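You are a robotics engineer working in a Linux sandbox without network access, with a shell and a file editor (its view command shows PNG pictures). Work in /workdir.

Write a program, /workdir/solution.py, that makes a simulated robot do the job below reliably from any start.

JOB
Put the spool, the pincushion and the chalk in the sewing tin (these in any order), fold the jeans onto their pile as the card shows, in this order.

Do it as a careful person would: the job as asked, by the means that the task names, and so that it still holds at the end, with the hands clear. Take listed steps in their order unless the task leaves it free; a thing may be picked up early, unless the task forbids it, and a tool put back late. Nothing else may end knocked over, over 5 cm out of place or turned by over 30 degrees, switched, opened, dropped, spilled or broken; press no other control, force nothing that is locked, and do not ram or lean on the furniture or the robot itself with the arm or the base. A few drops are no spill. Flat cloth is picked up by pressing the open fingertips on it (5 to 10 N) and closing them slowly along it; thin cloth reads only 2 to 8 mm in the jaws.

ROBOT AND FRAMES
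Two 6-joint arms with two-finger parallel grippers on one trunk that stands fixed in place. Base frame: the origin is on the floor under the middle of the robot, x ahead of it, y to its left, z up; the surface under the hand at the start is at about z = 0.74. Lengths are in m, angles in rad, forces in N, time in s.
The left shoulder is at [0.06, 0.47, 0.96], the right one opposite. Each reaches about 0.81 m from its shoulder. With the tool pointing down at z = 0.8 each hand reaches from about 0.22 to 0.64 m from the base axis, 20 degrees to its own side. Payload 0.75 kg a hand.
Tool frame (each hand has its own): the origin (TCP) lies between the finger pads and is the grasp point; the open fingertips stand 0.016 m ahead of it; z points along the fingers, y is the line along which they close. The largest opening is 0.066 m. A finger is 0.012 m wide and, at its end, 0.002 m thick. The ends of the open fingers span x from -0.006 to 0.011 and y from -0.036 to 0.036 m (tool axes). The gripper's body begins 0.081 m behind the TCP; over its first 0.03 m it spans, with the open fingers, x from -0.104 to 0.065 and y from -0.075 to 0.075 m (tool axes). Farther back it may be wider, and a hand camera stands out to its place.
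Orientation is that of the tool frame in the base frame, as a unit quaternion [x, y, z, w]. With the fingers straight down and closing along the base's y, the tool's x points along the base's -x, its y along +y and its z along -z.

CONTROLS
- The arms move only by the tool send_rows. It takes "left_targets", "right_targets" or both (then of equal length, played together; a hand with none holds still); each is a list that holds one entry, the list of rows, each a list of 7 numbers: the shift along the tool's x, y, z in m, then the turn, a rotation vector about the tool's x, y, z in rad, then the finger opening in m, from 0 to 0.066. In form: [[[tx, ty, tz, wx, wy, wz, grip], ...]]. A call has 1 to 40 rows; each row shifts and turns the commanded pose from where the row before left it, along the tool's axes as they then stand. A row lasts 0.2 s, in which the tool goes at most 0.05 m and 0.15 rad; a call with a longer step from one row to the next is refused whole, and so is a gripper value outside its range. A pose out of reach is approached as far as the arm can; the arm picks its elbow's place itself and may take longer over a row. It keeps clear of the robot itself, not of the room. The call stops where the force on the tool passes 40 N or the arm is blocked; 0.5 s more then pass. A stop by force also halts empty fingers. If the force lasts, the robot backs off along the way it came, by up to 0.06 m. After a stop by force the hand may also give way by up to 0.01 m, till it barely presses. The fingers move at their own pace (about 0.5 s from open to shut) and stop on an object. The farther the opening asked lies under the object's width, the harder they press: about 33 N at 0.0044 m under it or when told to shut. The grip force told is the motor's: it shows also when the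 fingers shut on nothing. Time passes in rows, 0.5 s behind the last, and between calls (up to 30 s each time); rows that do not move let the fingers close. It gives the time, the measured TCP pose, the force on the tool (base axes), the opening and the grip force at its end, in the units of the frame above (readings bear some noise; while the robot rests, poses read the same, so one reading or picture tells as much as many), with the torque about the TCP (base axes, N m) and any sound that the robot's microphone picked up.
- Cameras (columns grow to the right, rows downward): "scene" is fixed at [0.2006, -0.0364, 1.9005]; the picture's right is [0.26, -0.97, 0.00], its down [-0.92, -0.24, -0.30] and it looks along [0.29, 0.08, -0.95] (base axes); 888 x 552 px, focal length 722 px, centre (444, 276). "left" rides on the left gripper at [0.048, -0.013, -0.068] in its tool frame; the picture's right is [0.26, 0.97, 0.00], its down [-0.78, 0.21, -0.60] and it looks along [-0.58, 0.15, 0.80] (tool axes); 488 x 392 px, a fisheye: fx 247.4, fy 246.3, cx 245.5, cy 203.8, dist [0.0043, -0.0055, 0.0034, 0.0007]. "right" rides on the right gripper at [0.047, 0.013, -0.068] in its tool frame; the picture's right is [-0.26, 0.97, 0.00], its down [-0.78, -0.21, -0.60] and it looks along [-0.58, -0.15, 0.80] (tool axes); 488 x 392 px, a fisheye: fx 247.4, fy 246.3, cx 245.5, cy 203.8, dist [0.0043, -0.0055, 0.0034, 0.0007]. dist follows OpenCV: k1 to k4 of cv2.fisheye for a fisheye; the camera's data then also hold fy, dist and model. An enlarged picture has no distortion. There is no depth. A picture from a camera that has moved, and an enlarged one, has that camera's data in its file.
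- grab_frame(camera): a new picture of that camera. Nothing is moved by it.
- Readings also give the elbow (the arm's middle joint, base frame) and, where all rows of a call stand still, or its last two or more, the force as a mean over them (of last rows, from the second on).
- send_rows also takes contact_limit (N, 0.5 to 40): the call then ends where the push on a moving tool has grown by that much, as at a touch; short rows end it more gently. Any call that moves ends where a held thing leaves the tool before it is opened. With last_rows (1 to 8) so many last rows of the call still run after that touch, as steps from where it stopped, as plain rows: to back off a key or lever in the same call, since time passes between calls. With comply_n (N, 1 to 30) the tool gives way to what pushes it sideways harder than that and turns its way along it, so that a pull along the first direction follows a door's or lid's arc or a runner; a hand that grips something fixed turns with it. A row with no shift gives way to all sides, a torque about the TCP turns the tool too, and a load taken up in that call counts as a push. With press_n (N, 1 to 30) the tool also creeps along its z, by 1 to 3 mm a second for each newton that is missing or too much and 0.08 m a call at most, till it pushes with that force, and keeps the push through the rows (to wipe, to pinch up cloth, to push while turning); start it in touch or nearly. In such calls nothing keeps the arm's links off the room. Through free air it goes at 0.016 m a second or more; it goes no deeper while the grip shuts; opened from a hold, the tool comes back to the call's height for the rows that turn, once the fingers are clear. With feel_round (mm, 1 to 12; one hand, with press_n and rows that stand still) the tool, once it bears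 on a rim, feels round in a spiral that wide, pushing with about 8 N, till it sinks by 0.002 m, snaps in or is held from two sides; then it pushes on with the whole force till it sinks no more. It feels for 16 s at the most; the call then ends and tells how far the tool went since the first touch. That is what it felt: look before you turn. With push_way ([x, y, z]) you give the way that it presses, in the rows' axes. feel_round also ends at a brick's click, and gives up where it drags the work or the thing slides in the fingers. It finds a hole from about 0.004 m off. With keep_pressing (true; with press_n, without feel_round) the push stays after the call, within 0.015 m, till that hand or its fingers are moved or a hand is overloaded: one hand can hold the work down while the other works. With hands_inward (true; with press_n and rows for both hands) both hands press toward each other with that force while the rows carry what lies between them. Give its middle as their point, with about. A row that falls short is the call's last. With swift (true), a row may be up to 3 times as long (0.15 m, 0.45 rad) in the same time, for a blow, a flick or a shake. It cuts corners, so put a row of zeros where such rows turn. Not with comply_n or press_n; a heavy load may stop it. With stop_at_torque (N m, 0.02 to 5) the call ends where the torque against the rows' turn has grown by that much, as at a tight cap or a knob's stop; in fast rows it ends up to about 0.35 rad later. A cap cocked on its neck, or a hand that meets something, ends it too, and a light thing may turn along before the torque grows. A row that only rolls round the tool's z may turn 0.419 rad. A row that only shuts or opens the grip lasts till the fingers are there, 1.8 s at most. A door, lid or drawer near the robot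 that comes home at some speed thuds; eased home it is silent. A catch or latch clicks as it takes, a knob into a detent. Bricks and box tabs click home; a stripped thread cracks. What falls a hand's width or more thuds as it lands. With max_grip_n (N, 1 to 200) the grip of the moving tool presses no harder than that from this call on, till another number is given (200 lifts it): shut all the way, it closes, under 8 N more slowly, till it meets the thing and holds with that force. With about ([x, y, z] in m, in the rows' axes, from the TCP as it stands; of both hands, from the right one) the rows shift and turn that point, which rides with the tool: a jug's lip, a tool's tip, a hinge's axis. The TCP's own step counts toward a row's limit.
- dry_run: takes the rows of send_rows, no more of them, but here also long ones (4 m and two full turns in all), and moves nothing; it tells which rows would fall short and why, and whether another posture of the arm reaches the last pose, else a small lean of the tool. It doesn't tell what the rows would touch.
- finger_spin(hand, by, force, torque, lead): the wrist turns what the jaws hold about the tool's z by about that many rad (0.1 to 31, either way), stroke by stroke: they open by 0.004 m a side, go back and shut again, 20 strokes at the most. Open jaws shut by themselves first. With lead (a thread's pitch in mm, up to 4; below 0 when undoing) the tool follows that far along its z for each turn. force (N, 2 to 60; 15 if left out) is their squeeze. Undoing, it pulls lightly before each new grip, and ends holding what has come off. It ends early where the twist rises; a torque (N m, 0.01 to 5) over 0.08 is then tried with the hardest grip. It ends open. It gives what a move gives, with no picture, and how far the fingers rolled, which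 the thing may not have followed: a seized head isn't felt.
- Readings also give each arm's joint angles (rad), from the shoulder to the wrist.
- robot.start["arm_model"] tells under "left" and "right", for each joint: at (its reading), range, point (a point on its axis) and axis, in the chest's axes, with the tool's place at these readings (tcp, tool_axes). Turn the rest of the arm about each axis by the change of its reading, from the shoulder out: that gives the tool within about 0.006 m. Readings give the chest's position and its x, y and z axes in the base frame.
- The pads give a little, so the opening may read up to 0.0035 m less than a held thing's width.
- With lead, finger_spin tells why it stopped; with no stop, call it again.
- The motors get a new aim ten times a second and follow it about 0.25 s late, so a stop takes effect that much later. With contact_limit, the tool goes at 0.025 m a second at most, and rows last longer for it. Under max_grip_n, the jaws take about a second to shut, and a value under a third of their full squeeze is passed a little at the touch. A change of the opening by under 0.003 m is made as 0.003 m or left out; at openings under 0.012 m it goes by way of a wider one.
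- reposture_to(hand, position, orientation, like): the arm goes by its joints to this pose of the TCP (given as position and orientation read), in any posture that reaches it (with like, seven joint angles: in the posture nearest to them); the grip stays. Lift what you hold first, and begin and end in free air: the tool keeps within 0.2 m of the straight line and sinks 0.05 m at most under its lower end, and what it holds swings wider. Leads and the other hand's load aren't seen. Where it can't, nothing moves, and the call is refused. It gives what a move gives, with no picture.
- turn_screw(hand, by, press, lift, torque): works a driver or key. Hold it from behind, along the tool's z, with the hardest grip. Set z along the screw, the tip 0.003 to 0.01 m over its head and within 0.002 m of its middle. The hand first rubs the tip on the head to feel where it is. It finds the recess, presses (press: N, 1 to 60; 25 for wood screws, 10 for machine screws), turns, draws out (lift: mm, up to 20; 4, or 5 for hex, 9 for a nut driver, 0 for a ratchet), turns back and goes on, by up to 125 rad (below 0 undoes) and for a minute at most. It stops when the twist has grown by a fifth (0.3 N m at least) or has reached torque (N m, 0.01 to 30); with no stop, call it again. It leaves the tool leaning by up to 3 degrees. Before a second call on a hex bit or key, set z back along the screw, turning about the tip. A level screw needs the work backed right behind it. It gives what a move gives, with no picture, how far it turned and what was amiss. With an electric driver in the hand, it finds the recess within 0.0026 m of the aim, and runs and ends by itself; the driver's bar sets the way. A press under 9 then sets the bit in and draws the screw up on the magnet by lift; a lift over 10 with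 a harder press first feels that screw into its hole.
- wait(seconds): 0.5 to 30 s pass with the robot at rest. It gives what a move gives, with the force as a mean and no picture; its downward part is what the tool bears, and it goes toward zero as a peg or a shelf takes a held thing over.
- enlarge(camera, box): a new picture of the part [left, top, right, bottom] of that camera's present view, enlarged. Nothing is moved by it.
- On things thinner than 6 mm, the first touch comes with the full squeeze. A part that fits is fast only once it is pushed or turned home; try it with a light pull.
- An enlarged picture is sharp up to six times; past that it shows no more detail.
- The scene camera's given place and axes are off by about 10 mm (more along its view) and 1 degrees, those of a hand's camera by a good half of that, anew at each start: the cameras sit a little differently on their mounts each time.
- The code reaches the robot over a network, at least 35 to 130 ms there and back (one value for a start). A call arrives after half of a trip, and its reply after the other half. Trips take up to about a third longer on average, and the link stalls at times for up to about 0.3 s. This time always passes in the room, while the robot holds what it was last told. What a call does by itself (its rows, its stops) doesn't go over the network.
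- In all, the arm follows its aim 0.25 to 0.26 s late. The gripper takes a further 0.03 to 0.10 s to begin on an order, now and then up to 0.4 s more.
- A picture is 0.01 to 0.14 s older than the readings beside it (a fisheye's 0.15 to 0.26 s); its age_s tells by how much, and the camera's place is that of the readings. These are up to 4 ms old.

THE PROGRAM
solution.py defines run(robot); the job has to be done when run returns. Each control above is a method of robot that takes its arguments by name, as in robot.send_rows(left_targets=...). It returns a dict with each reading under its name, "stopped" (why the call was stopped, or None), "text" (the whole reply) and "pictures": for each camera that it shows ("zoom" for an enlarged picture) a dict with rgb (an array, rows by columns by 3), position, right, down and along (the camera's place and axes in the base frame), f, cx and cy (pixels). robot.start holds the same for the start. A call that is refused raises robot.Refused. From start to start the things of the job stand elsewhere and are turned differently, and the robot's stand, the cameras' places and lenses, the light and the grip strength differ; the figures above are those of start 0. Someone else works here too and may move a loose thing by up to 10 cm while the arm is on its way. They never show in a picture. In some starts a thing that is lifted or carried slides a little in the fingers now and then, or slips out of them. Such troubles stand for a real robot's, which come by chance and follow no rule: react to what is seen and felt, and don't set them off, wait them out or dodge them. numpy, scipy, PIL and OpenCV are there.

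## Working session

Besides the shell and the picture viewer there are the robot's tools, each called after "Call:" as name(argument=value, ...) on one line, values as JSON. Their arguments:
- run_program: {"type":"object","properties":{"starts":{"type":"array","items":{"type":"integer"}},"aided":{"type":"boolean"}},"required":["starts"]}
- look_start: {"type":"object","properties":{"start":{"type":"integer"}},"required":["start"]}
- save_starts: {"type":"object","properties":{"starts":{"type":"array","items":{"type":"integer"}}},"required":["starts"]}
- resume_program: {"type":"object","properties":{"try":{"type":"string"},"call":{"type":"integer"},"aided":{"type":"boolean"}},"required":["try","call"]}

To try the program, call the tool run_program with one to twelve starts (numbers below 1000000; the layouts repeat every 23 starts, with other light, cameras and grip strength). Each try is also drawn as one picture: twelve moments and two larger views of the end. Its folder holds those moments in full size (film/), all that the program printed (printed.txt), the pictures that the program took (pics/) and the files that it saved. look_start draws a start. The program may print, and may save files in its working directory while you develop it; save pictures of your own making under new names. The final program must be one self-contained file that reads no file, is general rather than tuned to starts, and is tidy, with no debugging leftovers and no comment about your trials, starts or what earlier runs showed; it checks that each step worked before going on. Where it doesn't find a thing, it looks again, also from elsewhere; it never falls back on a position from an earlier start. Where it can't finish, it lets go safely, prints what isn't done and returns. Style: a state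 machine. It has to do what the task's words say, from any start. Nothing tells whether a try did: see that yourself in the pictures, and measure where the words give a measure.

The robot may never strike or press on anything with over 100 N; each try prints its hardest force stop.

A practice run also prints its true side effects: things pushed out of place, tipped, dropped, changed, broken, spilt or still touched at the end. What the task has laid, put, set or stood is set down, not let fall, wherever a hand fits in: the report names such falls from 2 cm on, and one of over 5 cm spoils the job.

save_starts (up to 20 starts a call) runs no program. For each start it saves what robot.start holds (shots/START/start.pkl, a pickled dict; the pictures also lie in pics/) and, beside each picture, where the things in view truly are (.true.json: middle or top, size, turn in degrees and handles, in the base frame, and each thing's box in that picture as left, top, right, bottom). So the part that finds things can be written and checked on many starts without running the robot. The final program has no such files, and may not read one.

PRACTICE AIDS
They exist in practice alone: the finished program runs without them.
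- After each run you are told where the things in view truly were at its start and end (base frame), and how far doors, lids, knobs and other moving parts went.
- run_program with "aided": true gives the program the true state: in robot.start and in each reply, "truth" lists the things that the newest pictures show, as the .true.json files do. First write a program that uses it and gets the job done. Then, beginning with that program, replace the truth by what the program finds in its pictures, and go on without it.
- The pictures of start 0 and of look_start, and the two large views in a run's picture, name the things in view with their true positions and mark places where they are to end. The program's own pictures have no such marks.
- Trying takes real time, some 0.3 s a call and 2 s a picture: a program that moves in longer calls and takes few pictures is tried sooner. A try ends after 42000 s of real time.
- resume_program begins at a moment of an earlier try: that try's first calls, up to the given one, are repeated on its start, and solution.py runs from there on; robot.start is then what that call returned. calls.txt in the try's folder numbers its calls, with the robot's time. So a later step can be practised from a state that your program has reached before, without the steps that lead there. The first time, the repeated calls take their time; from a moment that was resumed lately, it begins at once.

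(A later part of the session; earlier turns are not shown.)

```bash
cd /workdir && wc -l dev/*.py && cat dev/p4_things.py
```

```text
    73 dev/core0.py
    94 dev/dbg.py
    25 dev/e1.py
    21 dev/e2.py
    26 dev/e2b.py
    42 dev/e3.py
    60 dev/e4.py
    19 dev/e5.py
   125 dev/e6.py
    89 dev/e7.py
   537 dev/p1_base.py
   169 dev/p2_motion.py
   198 dev/p3_cloth.py
   179 dev/p4_things.py
   134 dev/p5_grasp.py
   646 dev/p6_job.py
    53 dev/vis0.py
  2490 total


# ---------------------------------------------------------------- seeing the small things

def rings(*levels):
    """Points of a round body, from (radius, z) pairs."""
    circle = np.array([direction(angle) for angle in range(0, 360, 20)])
    return np.concatenate([at_height(radius * circle, z) for radius, z in levels])


def block(length, width, height, corner=0.0):
    rim = np.array([np.sign(direction(a)) * ([length / 2 - corner, width / 2 - corner]) + corner * direction(a)
                    for a in range(10, 360, 18)])
    return np.concatenate([at_height(rim, 0.0), at_height(rim, height)])


class Shape:
    """One way that a thing can rest: convex parts, each coloured or not, and the height to grip it at."""

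    def __init__(self, parts, grip_height, is_round=False, rarity=0.0):
        self.parts, self.grip_height, self.is_round, self.rarity = parts, grip_height, is_round, rarity
        self.points = np.concatenate([points for points, _ in parts])
        self.height, self.size = self.points[:, 2].max(), np.ptp(self.points, axis=0).max()

    def on_its_side(self):
        radius = self.points[:, 0].max()
        parts = [(points[:, ::-1] + [-self.height / 2, 0, radius], coloured) for points, coloured in self.parts]
        return Shape(parts, radius, rarity=0.12)


SPOOL = Shape([(rings((0.017, 0.0), (0.017, 0.004)), False), (rings((0.0155, 0.004), (0.0155, 0.036)), True),
               (rings((0.017, 0.036), (0.017, 0.04)), False)], 0.018, is_round=True)
CUSHION = Shape([(rings((0.024, 0.0), (0.024, 0.013)), False),
                 (rings((0.022, 0.013), (0.022, 0.019), (0.018, 0.027), (0.009, 0.033)), True)], 0.008, is_round=True)
SHAPES = {
    "spool": [SPOOL, SPOOL.on_its_side()],
    "chalk": [Shape([(block(0.05, 0.032, 0.02), True)], 0.01),
              Shape([(block(0.05, 0.02, 0.032), True)], 0.014, rarity=0.06),
              Shape([(block(0.032, 0.02, 0.05), True)], 0.02, rarity=0.06)],
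    "pincushion": [CUSHION, CUSHION.on_its_side()],
    "tin": [Shape([(block(0.17, 0.115, 0.035, 0.012), True)], 0.0)],
}
# Each test takes redness, yellowness and light. In glare the red is clipped, so less of it is asked for.
COLOURS = {
    "spool": lambda red, yellow, light: (ramp(yellow, 0.23, 0.33) * ramp(red, 0.36, 0.28)
                                         * ramp(red + 0.04 * ramp(light, 170, 190), 0.02, 0.06)),
    "chalk": lambda red, yellow, light: (ramp(yellow, 0.06, 0.01) * ramp(red, 0.36, 0.3)
                                         * ramp(red + 0.045 * ramp(light, 225, 240) * (yellow < -0.003), 0.03, 0.07)),
    "pincushion": lambda red, yellow, light: ramp(red, -0.02, -0.08) * ramp(yellow, 0.01, 0.06),
    "tin": lambda red, yellow, light: ramp(red, 0.24, 0.32) * ramp(yellow, 0.22, 0.15),
}
THINGS = ("spool", "chalk", "pincushion")
TIN_INSIDE, TIN_FLOOR = np.array([0.082, 0.0545]), TABLE + 0.004
PILE_HALF, PILE_TOP = np.array([0.12, 0.093]), TABLE + 0.052


class Sighting:
    """A thing as it was seen: its shape, its frame, what it stands on and how well the picture fits."""

    def __init__(self, name, shape, frame, ground, fit=0.0):
        self.name, self.shape, self.frame, self.ground, self.fit = name, shape, frame, ground, fit
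        self.place = frame.origin

    def carried(self, before, after):
        """The same thing, moved along with a frame."""
        frame = Frame(after.out(before.into(self.place)), self.frame.yaw + after.yaw - before.yaw)
        return Sighting(self.name, self.shape, frame, self.ground, self.fit)

    def outline(self):
        return self.frame.out(self.shape.points[:, :2])

    def width_along(self, degrees):
        return float(np.ptp(self.outline() @ direction(degrees)))

    def drawn(self, view, window):
        """Its coloured part as the view would show it, within a window of the picture."""
        image = np.zeros(view.clear[window].shape, np.uint8)
        parts = [(np.c_[self.frame.out(points[:, :2]), points[:, 2] + self.ground], coloured)
                 for points, coloured in self.shape.parts]
        for points, coloured in sorted(parts, key=lambda part: -np.linalg.norm(part[0].mean(0) - view.place)):
            pixels = view.project(points) - [window[1].start, window[0].start]
            cv2.fillConvexPoly(image, cv2.convexHull(np.round(pixels * 8).astype(np.int32)), int(coloured), shift=3)
        return (image > 0) & view.clear[window]


def coloured_like(view, name):
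    return (COLOURS[name](view.redness, view.yellowness, view.light) > 0.5) & view.clear & (view.light > 25)


def covers_tin_floor(view, place):
    """Whether anything, standing or lying, hides the tin's floor at this place."""
    pixels = view.project(rings((0.006, 0.0), (0.012, 0.0)) + at_height(place, TIN_FLOOR + 0.015))
    return view.sample(view.clear & (view.light > 40) & ~coloured_like(view, "tin"), pixels).mean() > 0.6


def with_glare(view, blob, window):
    """A patch of colour together with the white glare that adjoins it."""
    glare = (view.light[window] > 215) & (view.yellowness[window] < 0.04) & view.clear[window]
    return ndimage.binary_fill_holes(ndimage.binary_propagation(blob, mask=blob | glare))


def contrast(view, blob, window):
    """How sharply a patch's colour ends at its rim: a thing's does, a gleam's doesn't."""
    inner = blob & ~ndimage.binary_erosion(blob, iterations=4)
    outer = ndimage.binary_dilation(blob, iterations=4) & ~ndimage.binary_dilation(blob) & view.clear[window]
    if not outer.any():
        return 0.0
    hues = view.redness[window], view.yellowness[window]
    return np.hypot(*[np.median(hue[inner]) - np.median(hue[outer]) for hue in hues])


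def fit_blob(view, name, blob, window, ground_at, known):
    """The resting pose of the thing whose picture matches this patch of its colour best.

    A sighting that is `known` stays if it matches nearly as well, or lies close by and matches fairly.
    """
    centre = lambda mask: np.argwhere(mask).mean(0)[::-1] + [window[1].start, window[0].start]
    middle, best_of = centre(blob), lambda sightings: max(sightings, key=lambda s: s.fit)

    def rated(shape, place, yaw, ground):
        sighting = Sighting(name, shape, Frame(place, yaw), ground)
        drawn = sighting.drawn(view, window)
        sighting.fit = (drawn & blob).sum() / (drawn | blob).sum() - shape.rarity
        return sighting, drawn

    def centred(shape, yaw, ground):
        level = ground + shape.height / 2
        place = view.onto(middle, level)
        for _ in range(3):
            sighting, drawn = rated(shape, place, yaw, ground)
            if drawn.any():
                place = place + view.onto(middle, level) - view.onto(centre(drawn), level)
        return sighting

    def polished(best):
        steps = np.r_[np.eye(3), -np.eye(3)] * [1, 1, 0 if best.shape.is_round else 500]
        for size in np.tile(np.geomspace(0.35 * best.shape.size, 0.001, 9), 2):
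            poses = [(best.frame.out(size * step[:2]), best.frame.yaw + size * step[2]) for step in steps]
            best = best_of([best] + [rated(best.shape, *pose, best.ground)[0] for pose in poses])
        return best

    found = []
    for shape in SHAPES[name]:
        ground = ground_at(view, middle, shape.height / 2)
        yaws = [0] if shape.is_round else range(0, 360 if name == "pincushion" else 180, 15)
        starts = sorted((centred(shape, yaw, ground) for yaw in yaws), key=lambda s: s.fit)
        found += [polished(start) for start in starts[-3 if name == "tin" else -1:]]
    best = best_of(found)
    if known:
        slack = 0.25 if np.linalg.norm(best.place - known.place) < 0.018 else 0.06
        if rated(known.shape, known.place, known.frame.yaw, known.ground)[0].fit > max(0.7, best.fit - slack):
            return known
    best.fit *= ramp(contrast(view, blob, window), 0.04, 0.11)
    return best


def spot(view, name, ground_at, farthest=0.6, known=None):
    """The best sighting of a thing in a view, or None."""
    labels = ndimage.label(ndimage.binary_opening(coloured_like(view, name)))[0]
    found = []
    for label, box in enumerate(ndimage.find_objects(labels), 1):
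        pixels = np.argwhere(labels[box] == label)[:, ::-1] + [box[1].start, box[0].start]
        place = view.onto(pixels.mean(0), TABLE + 0.015)
        distance = np.linalg.norm(at_height(place, TABLE) - view.place)
        span = SHAPES[name][0].size / distance * view.focal[0]
        on_table = 0.15 < place[0] < 0.86 and abs(place[1]) < 0.8 and distance < farthest
        if not on_table or not max(12, 0.06 * span ** 2) < len(pixels) < 2.5 * span ** 2:
            continue
        window = tuple(slice(max(0, int(side.start - span)), int(side.stop + span)) for side in box)
        blob = ndimage.binary_fill_holes(labels[window] == label)
        if name == "tin":
            hull = cv2.convexHull((pixels - [window[1].start, window[0].start]).astype(np.int32))
            blob = (cv2.fillConvexPoly(blob.astype(np.uint8), hull, 1) > 0) & view.clear[window]
        found.append(fit_blob(view, name, blob, window, ground_at, known))
        whole = with_glare(view, blob, window)
        if whole.sum() > 1.1 * blob.sum():
            found.append(fit_blob(view, name, whole, window, ground_at, known))
    best = max(found, key=lambda s: s.fit, default=None)
    return best if best is not None and best.fit > 0.4 else None
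```

```bash
cd /workdir && cat dev/p5_grasp.py && cat tmp/disc.py
```

```text
# ---------------------------------------------------------------- handling the small things

SQUEEZE = 12
CARRYING = TABLE + 0.08
OVER_CLOTH = TABLE + 0.014                   # fingertips at this level pass over the spread jeans
# The corners of the hand's camera and body that come near the table, in the tool frame.
HAND_CORNERS = np.array([(x, y * side, z) for side in (-1, 1)
                         for x, y, z in ((0.06, 0.02, -0.06), (0.065, 0.075, -0.081))])


def distance_to(outline, point):
    """How far a point lies outside an outline; below zero inside it."""
    return -cv2.pointPolygonTest(np.float32(outline), (float(point[0]), float(point[1])), True)


def rectangle(frame, half):
    return frame.out(np.array([(-1, -1), (1, -1), (1, 1), (-1, 1)]) * half)


def crowding(tip, axes, openings, obstacles):
    """How deep the hand, at any of these openings, gets into any of the obstacles, each (outline, top, margin)."""
    fingers = [(FINGER + (0, opening / 2, 0)) * (1, side, 1) for opening in openings for side in (-1, 1)]
    points = tip + (np.vstack([HAND_CORNERS, *fingers]) - TIP) @ axes.T
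    return max([margin - distance_to(outline, point) for outline, top, margin in obstacles
                for point in points[points[:, 2] < top]] + [0.0])


def staging(arm, point, z=TABLE + 0.15):
    """A place between the shoulder and the point, from which the hand goes out to it past the card."""
    point = np.asarray(point)[:2]
    return at_height(point - direction(arm.outward(point)) * max(0.0, point[0] - 0.53), z)


def stances_at(thing, outward):
    """The ways to stand at a thing: the hand's heading, its skew to the thing's sides, its offset along them."""
    if thing.shape.is_round:
        return [(outward + twist, 0, 0.0) for twist in range(-90, 91, 10)]
    variants = [(skew, 0.0) for skew in range(-30, 31, 15)] + [(0, -0.008), (0, 0.008)]
    stances = [(outward + wrap(thing.frame.yaw + square + skew - outward), skew, offset)
               for square in range(0, 360, 90) for skew, offset in variants]
    return [stance for stance in stances if abs(stance[0] - outward) < 100]


class Grasp:
    """A hold on a small thing with level jaws, leaned along the camera's heading as the reach needs.

    The jaws go down wide open, low and square to the middle of the thing, unless that takes them into
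    one of the solid obstacles or onto the cloth.
    """

    def __init__(self, arm, thing, solids, cloth, least_lean=0):
        self.arm, self.side, self.thing = arm, arm.side, thing
        outward = arm.outward(thing.place)
        low = thing.ground + (0.004 if thing.ground < TABLE + 0.005 else 0.006)
        choices = []
        for (yaw, skew, offset), level in product(stances_at(thing, outward), {low, max(low, OVER_CLOTH)}):
            span = thing.width_along(yaw + 90)
            poses = ((lean, *self.pose(yaw, lean, offset, level)) for lean in range(least_lean, 46, 2))
            lean, tip, axes = next((pose for pose in poses if self.feasible(*pose)), (None,) * 3)
            if lean is None or span > 0.056:
                continue
            for opening in {OPEN, min(OPEN, span + 0.016)}:
                tight, grazing = (crowding(tip, axes, (opening, span), those) for those in (solids, [cloth]))
                cost = (lean + 0.15 * abs(yaw - outward) + 2 * abs(skew) + 1000 * (span + abs(offset))
                        + 1000 * (OPEN - opening) + 4000 * (level - low) + 6000 * tight + 3000 * grazing)
                choices.append((cost, yaw, lean, offset, level, opening, skew, tight))
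        if not choices:
            raise Failed(f"the {thing.name} is out of the {arm.side} arm's reach")
        _, self.yaw, self.lean, offset, level, self.opening, skew, self.tightness = min(choices)
        self.stance = skew, offset, round(level - low, 3), round(self.opening, 3), round(self.tightness, 3)  #D
        self.tip, self.axes = self.pose(self.yaw, self.lean, offset, level)
        self.width = thing.width_along(self.yaw - skew + 90) / np.cos(np.radians(skew))
        self.length = thing.width_along(self.yaw)
        self.in_hand = None

    def feasible(self, lean, tip, axes):
        """Whether the arm reaches this pose with some way to spare; at the greatest lean, with none."""
        spare = np.interp(lean, (36, 44), (0.012, 0.0))
        return self.arm.reaches(tip + spare * at_height(direction(self.arm.outward(tip)), 0.8), axes)

    def pose(self, yaw, lean, offset, level):
        """The hand's pose with its fingertips at this level and its pads on the thing."""
        thing = self.thing
        ahead = offset + (thing.ground + thing.shape.grip_height - level) * np.tan(np.radians(lean))
        return at_height(thing.place + ahead * direction(yaw), level), pointing_down(yaw, lean, yaw)

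    def hover(self, height):
        return self.tip + at_height(-0.03 * direction(self.yaw), height), self.axes

    def tip_for(self, place, ground, yaw):
        """Where the fingertips are while the held thing rests at this place."""
        ahead = (self.tip[:2] - self.thing.place) @ direction(self.yaw)
        return at_height(place + ahead * direction(yaw), ground + self.tip[2] - self.thing.ground)

    def thing_at(self, place, yaw):
        return self.thing.carried(Frame(self.thing.place, self.yaw), Frame(place, yaw))

    def close(self, body):
        """Shut the fingers gently and note how the thing sits in them; tell whether it is there, and alone.

        At close quarters, a wider hold than the thing's own means that a neighbour's wall is in it too.
        """
        body.grip(self.side, 0.0, max_grip_n=SQUEEZE)
        self.tip, self.axes = body.pose(self.side)
        points = np.c_[self.thing.outline(), self.thing.shape.points[:, 2] + self.thing.ground]
        middle = points.mean(0)
        self.in_hand = (middle + 1.25 * (points - middle) - self.tip) @ self.axes
        return self.holds(body) and not (self.tightness > 0 and body.width(self.side) > self.width + 0.0013)

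    def look(self, body):
        """The hand's picture without the held thing."""
        view = body.look(self.side)
        tip, axes = body.pose(self.side)
        view.hide(tip + self.in_hand @ axes.T)
        return view

    def holds(self, body):
        return abs(body.width(self.side) - self.width) < 0.011


def lean_needed(arm, place):
    """How far the fingers must lean outward to touch the table at this place."""
    yaw = arm.outward(place)
    tip = at_height(place + 0.015 * direction(yaw), TABLE + 0.01)
    return next((lean for lean in range(0, 46, 2) if arm.reaches(tip, pointing_down(yaw, lean, yaw))), 46)


def free_stretch(tin, inside):
    """The near and the far end, along the tin's frame, of the longest stretch that is still free."""
    spans = sorted((x.min(), x.max()) for x in (tin.into(thing.outline())[:, 0] for thing in inside))
    ends = np.r_[-TIN_INSIDE[0], np.ravel(spans), TIN_INSIDE[0]].reshape(-1, 2)
    return max(ends, key=lambda stretch: stretch[1] - stretch[0])
exec(open('tmp/see.py').read().split("if __name__")[0]); exec(open('dev/p4_things.py').read()); import time
def discs(view,z,far=0.6,q=25):
    cell=0.002; grid=np.moveaxis(np.mgrid[0.2:0.86:cell,-0.8:0.8:cell],0,-1); points=at_height(grid,z); pixels=view.project(points)
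    light=view.sample(view.light*view.clear,pixels)
    wood=view.sample((view.yellowness>0.05)&(view.redness>-0.02)&(view.redness<0.2)&view.clear,pixels)>0.5
    cells=np.argwhere(ndimage.binary_erosion(wood,iterations=7)&(np.linalg.norm(points-view.place,axis=-1)<far))
    if not len(cells): return 0,None
    circle=np.array([direction(a) for a in range(0,360,15)])/cell
    ring=lambda r:np.log(ndimage.map_coordinates(light,np.moveaxis(cells[:,None]+r*circle,-1,0),order=1)+20)
    inner,outer=ring(0.0205),ring(0.0275)
    step=np.where(outer>np.log(45),inner-outer,0)
    score=np.percentile(step,q,axis=1)-0.5*np.median(np.abs(inner-ring(0.012)),axis=1)
    k=score.argmax(); return score[k],grid[tuple(cells[k])]
last=None
for run,p,cam,pic,clear in pickle.load(open('tmp/discs.pkl','rb')):
    v=View(pic); v.clear=clear; t=time.time(); s,c=discs(v,TABLE+0.036,2 if cam=='scene' else 0.6); t=time.time()-t
    if run!=last: print('\n',run,p,f'{t:.1f}s',end=' '); last=run
    if s>0.02: print(f'{cam[0]} {s:.2f}', ('ok%d'%(1000*np.linalg.norm(c-p)) if p and np.linalg.norm(c-p)<0.03 else f'X{np.round(c,2)}'),end=' | ')
```

```bash
cd /workdir && sed -n 1,345p dev/p6_job.py
```

```text
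# ---------------------------------------------------------------- the job

class Job:
    """The state machine. Each state does one step, checks it and gives the state that comes next."""

    def __init__(self, robot):
        self.body = Body(robot)
        self.arms = self.body.arms
        self.tries = Counter()
        self.left_to_do = [*THINGS, "jeans"]
        self.seen = {}                  # the last sighting of the tin and of each small thing
        self.jeans = self.pile = None   # frames
        self.name = self.grasp = None   # the small thing in hand
        self.ends = None                # of the folded jeans: the one at the right, the one at the left
        self.bundle = self.size = self.hold = None

    def run(self):
        state = self.calibrate
        while state is not None:
            say(f"== {state.__name__} {self.name} t={self.body.reply['clock']:.0f}")  #D
            if state.__name__ == STOP_AT: return self.park()  #D
            state = state()

    def attempt(self, step, limit):
        """Count a try at a step; give the number of earlier ones."""
        self.tries[step] += 1
        if self.tries[step] > limit:
            raise Failed(f"could not {step}")
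        return self.tries[step] - 1

    # ------------------------------------------------ looking about

    def survey(self, shift=0.0):
        """Pictures of the table from all round, by each hand's camera."""
        body, views = self.body, {side: [] for side in SIDES}
        body.move({side: (at_height(body.pose(side)[0], 0.99),) for side in SIDES})
        for tip, *stance in SURVEY:
            poses = {side: survey_pose(side, np.add(tip, (0, 0, shift)), *stance) for side in SIDES}
            for side, view in body.look_from(poses).items():
                views[side].append(view)
        return views

    def withdraw(self, *sides):
        """Lift the hands straight up, then take them to their own sides, out of each other's way."""
        body = self.body
        paths = {}
        for side in sides:
            tip = body.pose(side)[0]
            stops = [(at_height(tip, max(tip[2], TABLE + 0.13)),), (staging(self.arms[side], tip, TABLE + 0.2),),
                     (np.array([0.34, 0.44 * OUTWARD[side], 0.99]), pointing_down(), OPEN)]
            paths[side] = body.route(side, stops, step=0.044)
        body.follow(paths)

    def ground_at(self, view, pixel, height):
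        """The level that a thing stands on, seen at this pixel so high above it."""
        grounds = [(rectangle(self.pile, PILE_HALF), PILE_TOP), (self.jeans.out(SPREAD), TABLE + 0.008)]
        if "tin" in self.seen:
            grounds.append((rectangle(self.seen["tin"].frame, TIN_INSIDE), TIN_FLOOR))
        return next((z for outline, z in grounds if distance_to(outline, view.onto(pixel, z + height)) < 0), TABLE)

    def sight(self, name, views, farthest=0.6, known=None):
        """Note the best sighting of a thing in these views, and give it; None if they don't show it."""
        ground_at = (lambda *_: TABLE) if name == "tin" else self.ground_at
        found = [spot(view, name, ground_at, farthest, known) for view in views]
        found = [(s.fit - 0.5 * np.linalg.norm(at_height(s.place, TABLE) - view.place), s)
                 for s, view in zip(found, views) if s]
        if not found:
            say('   no', name)  #D
            return None
        self.seen[name] = max(found, key=lambda pair: pair[0])[1]
        seen_truth(self.body, self.seen[name])  #D
        return self.seen[name]

    def search(self, name):
        """Find a thing that isn't where it was, by turns with the fixed camera and from all round."""
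        self.seen.pop(name, None)
        self.withdraw(*SIDES)
        while name not in self.seen:
            earlier = self.attempt(f"find the {name}", 8)
            if earlier % 2 == 0:
                view = self.body.look("scene")
                keep('search', view)  #D
                self.sight(name, [view], farthest=2.0)
            else:
                self.sight(name, sum(self.survey(0.01 * earlier).values(), []))
                self.withdraw(*SIDES)

    def in_tin(self, name):
        if name not in self.seen or "tin" not in self.seen:
            return False
        return (np.abs(self.seen["tin"].frame.into(self.seen[name].place)) < TIN_INSIDE).all()

    def calibrate(self):
        """Calibrate arms and cameras on the spread jeans, and see where everything else is."""
        views = self.survey(0.02 * self.attempt("find the spread jeans", 3))
        for side in SIDES:
            self.body.balance_colours(side, views[side])
        self.jeans, share = calibrate_arms(list(self.arms.values()), views)
        dev_calibrated(self, views, share)  #D
        if share < 0.45:
            return self.calibrate
        beyond_hems = Frame(self.jeans.out((-0.03, -0.22)), self.jeans.yaw)
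        box = Footprint(views["right"], beyond_hems, (0.28, 0.21), [PILE_TOP - 0.01],
                        lambda local: local[..., 1] < 0.15).box(np.arange(-45, 45))
        if box is None:
            return self.calibrate
        self.pile = box[0]
        pile_truth(self, box[1])  #D
        overview = View(self.body.robot.start["pictures"]["scene"])
        self.body.balance_colours("scene", [overview])
        self.body.scene_pose = calibrate_scene(overview, self.jeans)
        say('   gains', self.body.gains)  #D
        for name in ("tin", *THINGS):
            self.sight(name, views["left"] + views["right"])
        self.withdraw(*SIDES)
        return self.check_tin

    # ------------------------------------------------ the sewing things

    def hand_for(self, name):
        """The hand that takes a thing: the left, which reaches the tin, unless the right does much better."""
        left, right = (lean_needed(self.arms[side], self.seen[name].place) for side in SIDES)
        return "left" if left <= max(30, right) else "right"

    def choose_thing(self):
        """Go on with the thing nearest to the left shoulder."""
        waiting = [name for name in THINGS if name in self.left_to_do]
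        for name in waiting:
            if name not in self.seen:
                self.search(name)
        shoulder = self.arms["left"].shoulder[:2]
        self.name = min(waiting, key=lambda name: np.linalg.norm(self.seen[name].place - shoulder))
        return self.check_tin if self.in_tin(self.name) else self.approach_thing

    def handover_place(self):
        """The place on the bare table between the legs that both arms reach best."""
        places = self.jeans.out([(0.0, v) for v in np.arange(0.12, 0.33, 0.02)])
        left, right = (self.arms[side] for side in SIDES)
        return min(places, key=lambda place: max(lean_needed(left, place) + 6, lean_needed(right, place)))

    def plan_grasp(self):
        """A grasp clear of all else. Cloth gets the widest margin: a finger that grazes it takes it along."""
        side = self.hand_for(self.name)
        least_lean = lean_needed(self.arms[side], self.handover_place()) if side == "right" else 0
        solids = [(cv2.convexHull(np.float32(s.outline()))[:, 0], s.ground + s.shape.height + 0.004, 0.004)
                  for name, s in self.seen.items() if name != self.name]
        solids.append((rectangle(self.pile, PILE_HALF), PILE_TOP + 0.004, 0.004))
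        cloth = self.jeans.out(SPREAD), OVER_CLOTH - 0.004, 0.011
        return Grasp(self.arms[side], self.seen[self.name], solids, cloth, least_lean)

    def approach_thing(self):
        """Hover over the thing until a fresh look finds it where the hand is set to take it."""
        body, name = self.body, self.name
        earlier = self.attempt(f"take hold of the {name}", 16)
        grasp = self.plan_grasp()
        side, (tip, axes) = grasp.side, grasp.hover(0.075 + 0.01 * (earlier // 2 % 3))
        other = SIDES[side == "left"]
        if abs(body.pose(other)[0][1]) < 0.3:
            self.withdraw(other)
        if np.linalg.norm(body.pose(side)[0] - tip) > 0.15:
            body.move({side: (staging(self.arms[side], tip), axes, OPEN)}, step=0.044)
        view = body.look_from({side: (tip, axes)})[side]
        keep('hover', view); show(body, 'hover', [side])  #D
        if not self.sight(name, [view]):
            self.search(name)
            return self.choose_thing
        self.grasp = self.plan_grasp()
        if self.in_tin(name):
            return self.check_tin
        steady = self.grasp.side == side and np.linalg.norm(self.grasp.tip - grasp.tip) < 0.02
        return self.take_thing if steady and abs(self.grasp.yaw - grasp.yaw) < 25 else self.approach_thing

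    def take_thing(self):
        """Go down round the thing and shut the fingers; the opening tells whether it is in them."""
        body, grasp, side = self.body, self.grasp, self.grasp.side
        over = grasp.tip + (grasp.thing.shape.height + 0.012) * UP
        body.move({side: (over, grasp.axes, grasp.opening)}, step=0.025)
        body.settle(side, over, grasp.axes)
        stopped = body.move({side: (grasp.tip, grasp.axes)}, step=0.015)
        blocked = stopped or body.pose(side)[0][2] > grasp.tip[2] + 0.008
        show(body, 'down', [side]); say('   aim', grasp.tip, 'yaw', round(grasp.yaw), 'lean', grasp.lean, 'width', round(grasp.width, 3), 'blocked', blocked, grasp.stance)  #D
        if not blocked:
            body.settle(side, grasp.tip, grasp.axes)
            show(body, 'settled', [side]); keep('down', body.look(side))  #D
            if grasp.close(body):
                show(body, 'shut', [side]); seen_truth(body, grasp.thing)  #D
                return self.stow_thing if side == "left" else self.pass_thing
            show(body, 'refused', [side])  #D
            body.grip(side, grasp.opening)
        body.move({side: (at_height(body.pose(side)[0], over[2] + 0.02),)}, step=0.025)
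        return self.approach_thing

    def carry(self, place, axes, z=CARRYING):
        """Lift the held thing and bring it over this place; tell whether it is still held."""
        body, side = self.body, self.grasp.side
        start = body.pose(side)[0]
        lift = max(CARRYING, self.grasp.tip[2] + 0.03)
        stops = [(at_height(start, lift),), (staging(self.arms[side], start, lift),),
                 (at_height(place, max(z, lift)), axes)]
        path = body.route(side, stops, step=0.03)
        if DROP and dev_drop(self, path): return False  #D
        stopped = body.follow({side: path + path[-1:] * 2})
        show(body, 'carried', [side])  #D
        return not stopped and self.grasp.holds(body)

    def set_down(self, entry, tip, axes, slack):
        """Lower the held thing at `entry`, shift it to `tip` and let go once it rests there.

        Tell whether it did: it is kept if it meets something more than `slack` above its place.
        """
        body, side = self.body, self.grasp.side
        for goal in (entry + 0.05 * UP, entry + 0.012 * UP, tip + 0.012 * UP):
            if np.linalg.norm(goal - body.pose(side)[0]) > 0.007:
                if body.move({side: (goal, axes)}, step=0.015) or not self.grasp.holds(body):
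                    return False
                body.settle(side, at_height(goal, body.pose(side)[0][2]), axes)
            show(body, 'lowered', [side])  #D
        body.follow({side: body.line(side, rows=10)}, press_n=6, push_way=[float(x) for x in -axes[2]])
        show(body, 'touched', [side]); say('   aim', tip); keep('touched', body.look(side)); say('   true', body.robot.known[self.name] if body.robot.known else '')  #D
        if body.pose(side)[0][2] > tip[2] + slack or not self.grasp.holds(body):
            return False
        self.release()
        return True

    def release(self):
        """Open the fingers a little and draw them off the thing."""
        body, side = self.body, self.grasp.side
        body.grip(side, min(OPEN, body.width(side) + 0.014))
        tip, axes = body.pose(side)
        back = tip - 0.03 * axes[:, 2]
        body.follow({side: body.route(side, [(back,), (at_height(back, CARRYING),)], step=0.02)})

    def after_mishap(self, again):
        """Where a carried thing didn't get down: the same step again, or a search if the hold is lost."""
        body, side = self.body, self.grasp.side
        body.grip(side, 0.0)
        if self.grasp.holds(body):
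            return again
        if body.width(side) > 0.005:
            self.put_down(side)
        self.search(self.name)
        return self.choose_thing

    def pass_thing(self):
        """Set the thing down where the left hand can take it."""
        grasp = self.grasp
        self.attempt(f"pass the {self.name} to the left hand", 5)
        place = self.handover_place()
        yaw = self.arms["right"].outward(place)
        tip, axes = grasp.tip_for(place, TABLE, yaw), pointing_down(yaw, grasp.lean, yaw)
        if not (self.carry(tip, axes) and self.set_down(tip, tip, axes, slack=0.03)):
            return self.after_mishap(self.pass_thing)
        self.seen[self.name] = grasp.thing_at(place, yaw)
        return self.approach_thing

    def tin_frame(self):
        """The tin's frame, heading along its length away from the robot."""
        frame = self.seen["tin"].frame
        return Frame(frame.origin, wrap(frame.yaw + 30, 180) - 30)

    def sight_tin(self, views, **options):
        """Look for the tin; if it is seen elsewhere than before, what is in it has gone along."""
        before, inside = self.tin_frame(), [name for name in THINGS if self.in_tin(name)]
        found = self.sight("tin", views, **options)
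        for name in inside:
            self.seen[name] = self.seen[name].carried(before, self.tin_frame())
        return found

    def stow_thing(self):
        """Bring the thing over the tin, see that this hasn't moved and set the thing down in it.

        It goes down where there is room to spare. If more are to come, it is then moved up to the far end.
        """
        grasp, tin, known = self.grasp, self.tin_frame(), self.seen["tin"]
        self.attempt(f"bring the {self.name} over the tin", 12)
        lean = min(grasp.lean, max(26, grasp.lean - 12))
        axes = pointing_down(tin.yaw, lean, tin.yaw)
        lookout = tin.out((0.04 * (self.tries["see the tin"] % 3) - 0.035 - 0.001 * lean, 0.0))
        lookout[0] = max(lookout[0], NEAREST + 0.001 * lean)
        if not self.carry(lookout, axes, CARRYING + 0.02):
            return self.after_mishap(self.stow_thing)
        view = grasp.look(self.body)
        keep('tin', view)  #D
        found = self.sight_tin([view], known=known) or self.sight_tin([self.body.look("scene")], farthest=2.0)
        if found is None:
            self.attempt("see the tin", 6)
        if found is not known:
            return self.stow_thing
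        earlier = self.attempt(f"put the {self.name} in the tin", 6)
        stowed = [self.seen[name] for name in THINGS if name not in self.left_to_do]
        near, far = free_stretch(tin, stowed) + np.array([0.5, -0.5]) * grasp.length
        entry = max(far - 0.025, (near + far) / 2) + (0.0, -0.008, 0.008)[earlier % 3]
        end = max(entry, far - 0.003) if len(stowed) < len(THINGS) - 1 else entry
        say('   slot', round(near, 3), round(entry, 3), round(end, 3), round(far, 3), [(s.name, tin.into(s.place)) for s in stowed])  #D
        tips = [grasp.tip_for(tin.out((along, 0.0)), TIN_FLOOR, tin.yaw) for along in (entry, end)]
        if not self.set_down(*tips, axes, slack=0.006 + 0.006 * earlier):
            return self.after_mishap(self.stow_thing)
        self.seen[self.name] = grasp.thing_at(tin.out((end, 0.0)), tin.yaw)
        return self.check_tin

    def check_tin(self):
        """Look into the tin from above and note which of the things are in it."""
        self.attempt("get all three things into the tin", 14)
        if "tin" not in self.seen:
            self.search("tin")
        tin = self.tin_frame()
        views = [self.body.look_from({"left": self.body.above("left", tin.out(aim), 0.25, tin.yaw)})["left"]
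                 for aim in ((-0.01, -0.05), (0.03, 0.0))]
        for v in views: keep('check', v)  #D
        if not self.sight_tin(views[1:]):
            del self.seen["tin"]
        if "tin" not in self.seen or np.linalg.norm(self.seen["tin"].place - tin.origin) > 0.03:
            return self.check_tin
        for name in THINGS:
            if not self.sight(name, views, farthest=0.35) and self.in_tin(name):
                say('   covers', name, [covers_tin_floor(view, self.seen[name].place) for view in views])  #D
                if not any(covers_tin_floor(view, self.seen[name].place) for view in views):
                    del self.seen[name]
        self.left_to_do = [name for name in THINGS if not self.in_tin(name)] + ["jeans"]
        return self.choose_thing if len(self.left_to_do) > 1 else self.find_jeans

    # ------------------------------------------------ folding

    def look_down(self, places, height=0.24, yaw=None):
        """A picture from above {side: place} with each of these hands."""
        yaw = self.jeans.yaw if yaw is None else yaw
        poses = {side: self.body.above(side, place, height, yaw) for side, place in places.items()}
        return self.body.look_from(poses)

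    def find_jeans(self):
        """See where the spread jeans lie now."""
        height = 0.26 + 0.02 * self.attempt("find the jeans spread out", 5)
        views = []
        for u in (-0.06, 0.08):
            places = {"left": self.jeans.out((u, 0.55)), "right": self.jeans.out((u, 0.1))}
            views += self.look_down(places, height).values()
        jeans, share = find_spread(views, self.jeans)
        say('   spread', self.jeans.into(jeans.origin), round(jeans.yaw - self.jeans.yaw, 1), round(share, 2)); [keep('spread', v) for v in views]  #D
        if share < 0.6:
            return self.find_jeans
        self.jeans = jeans
        return self.fold_legs
```

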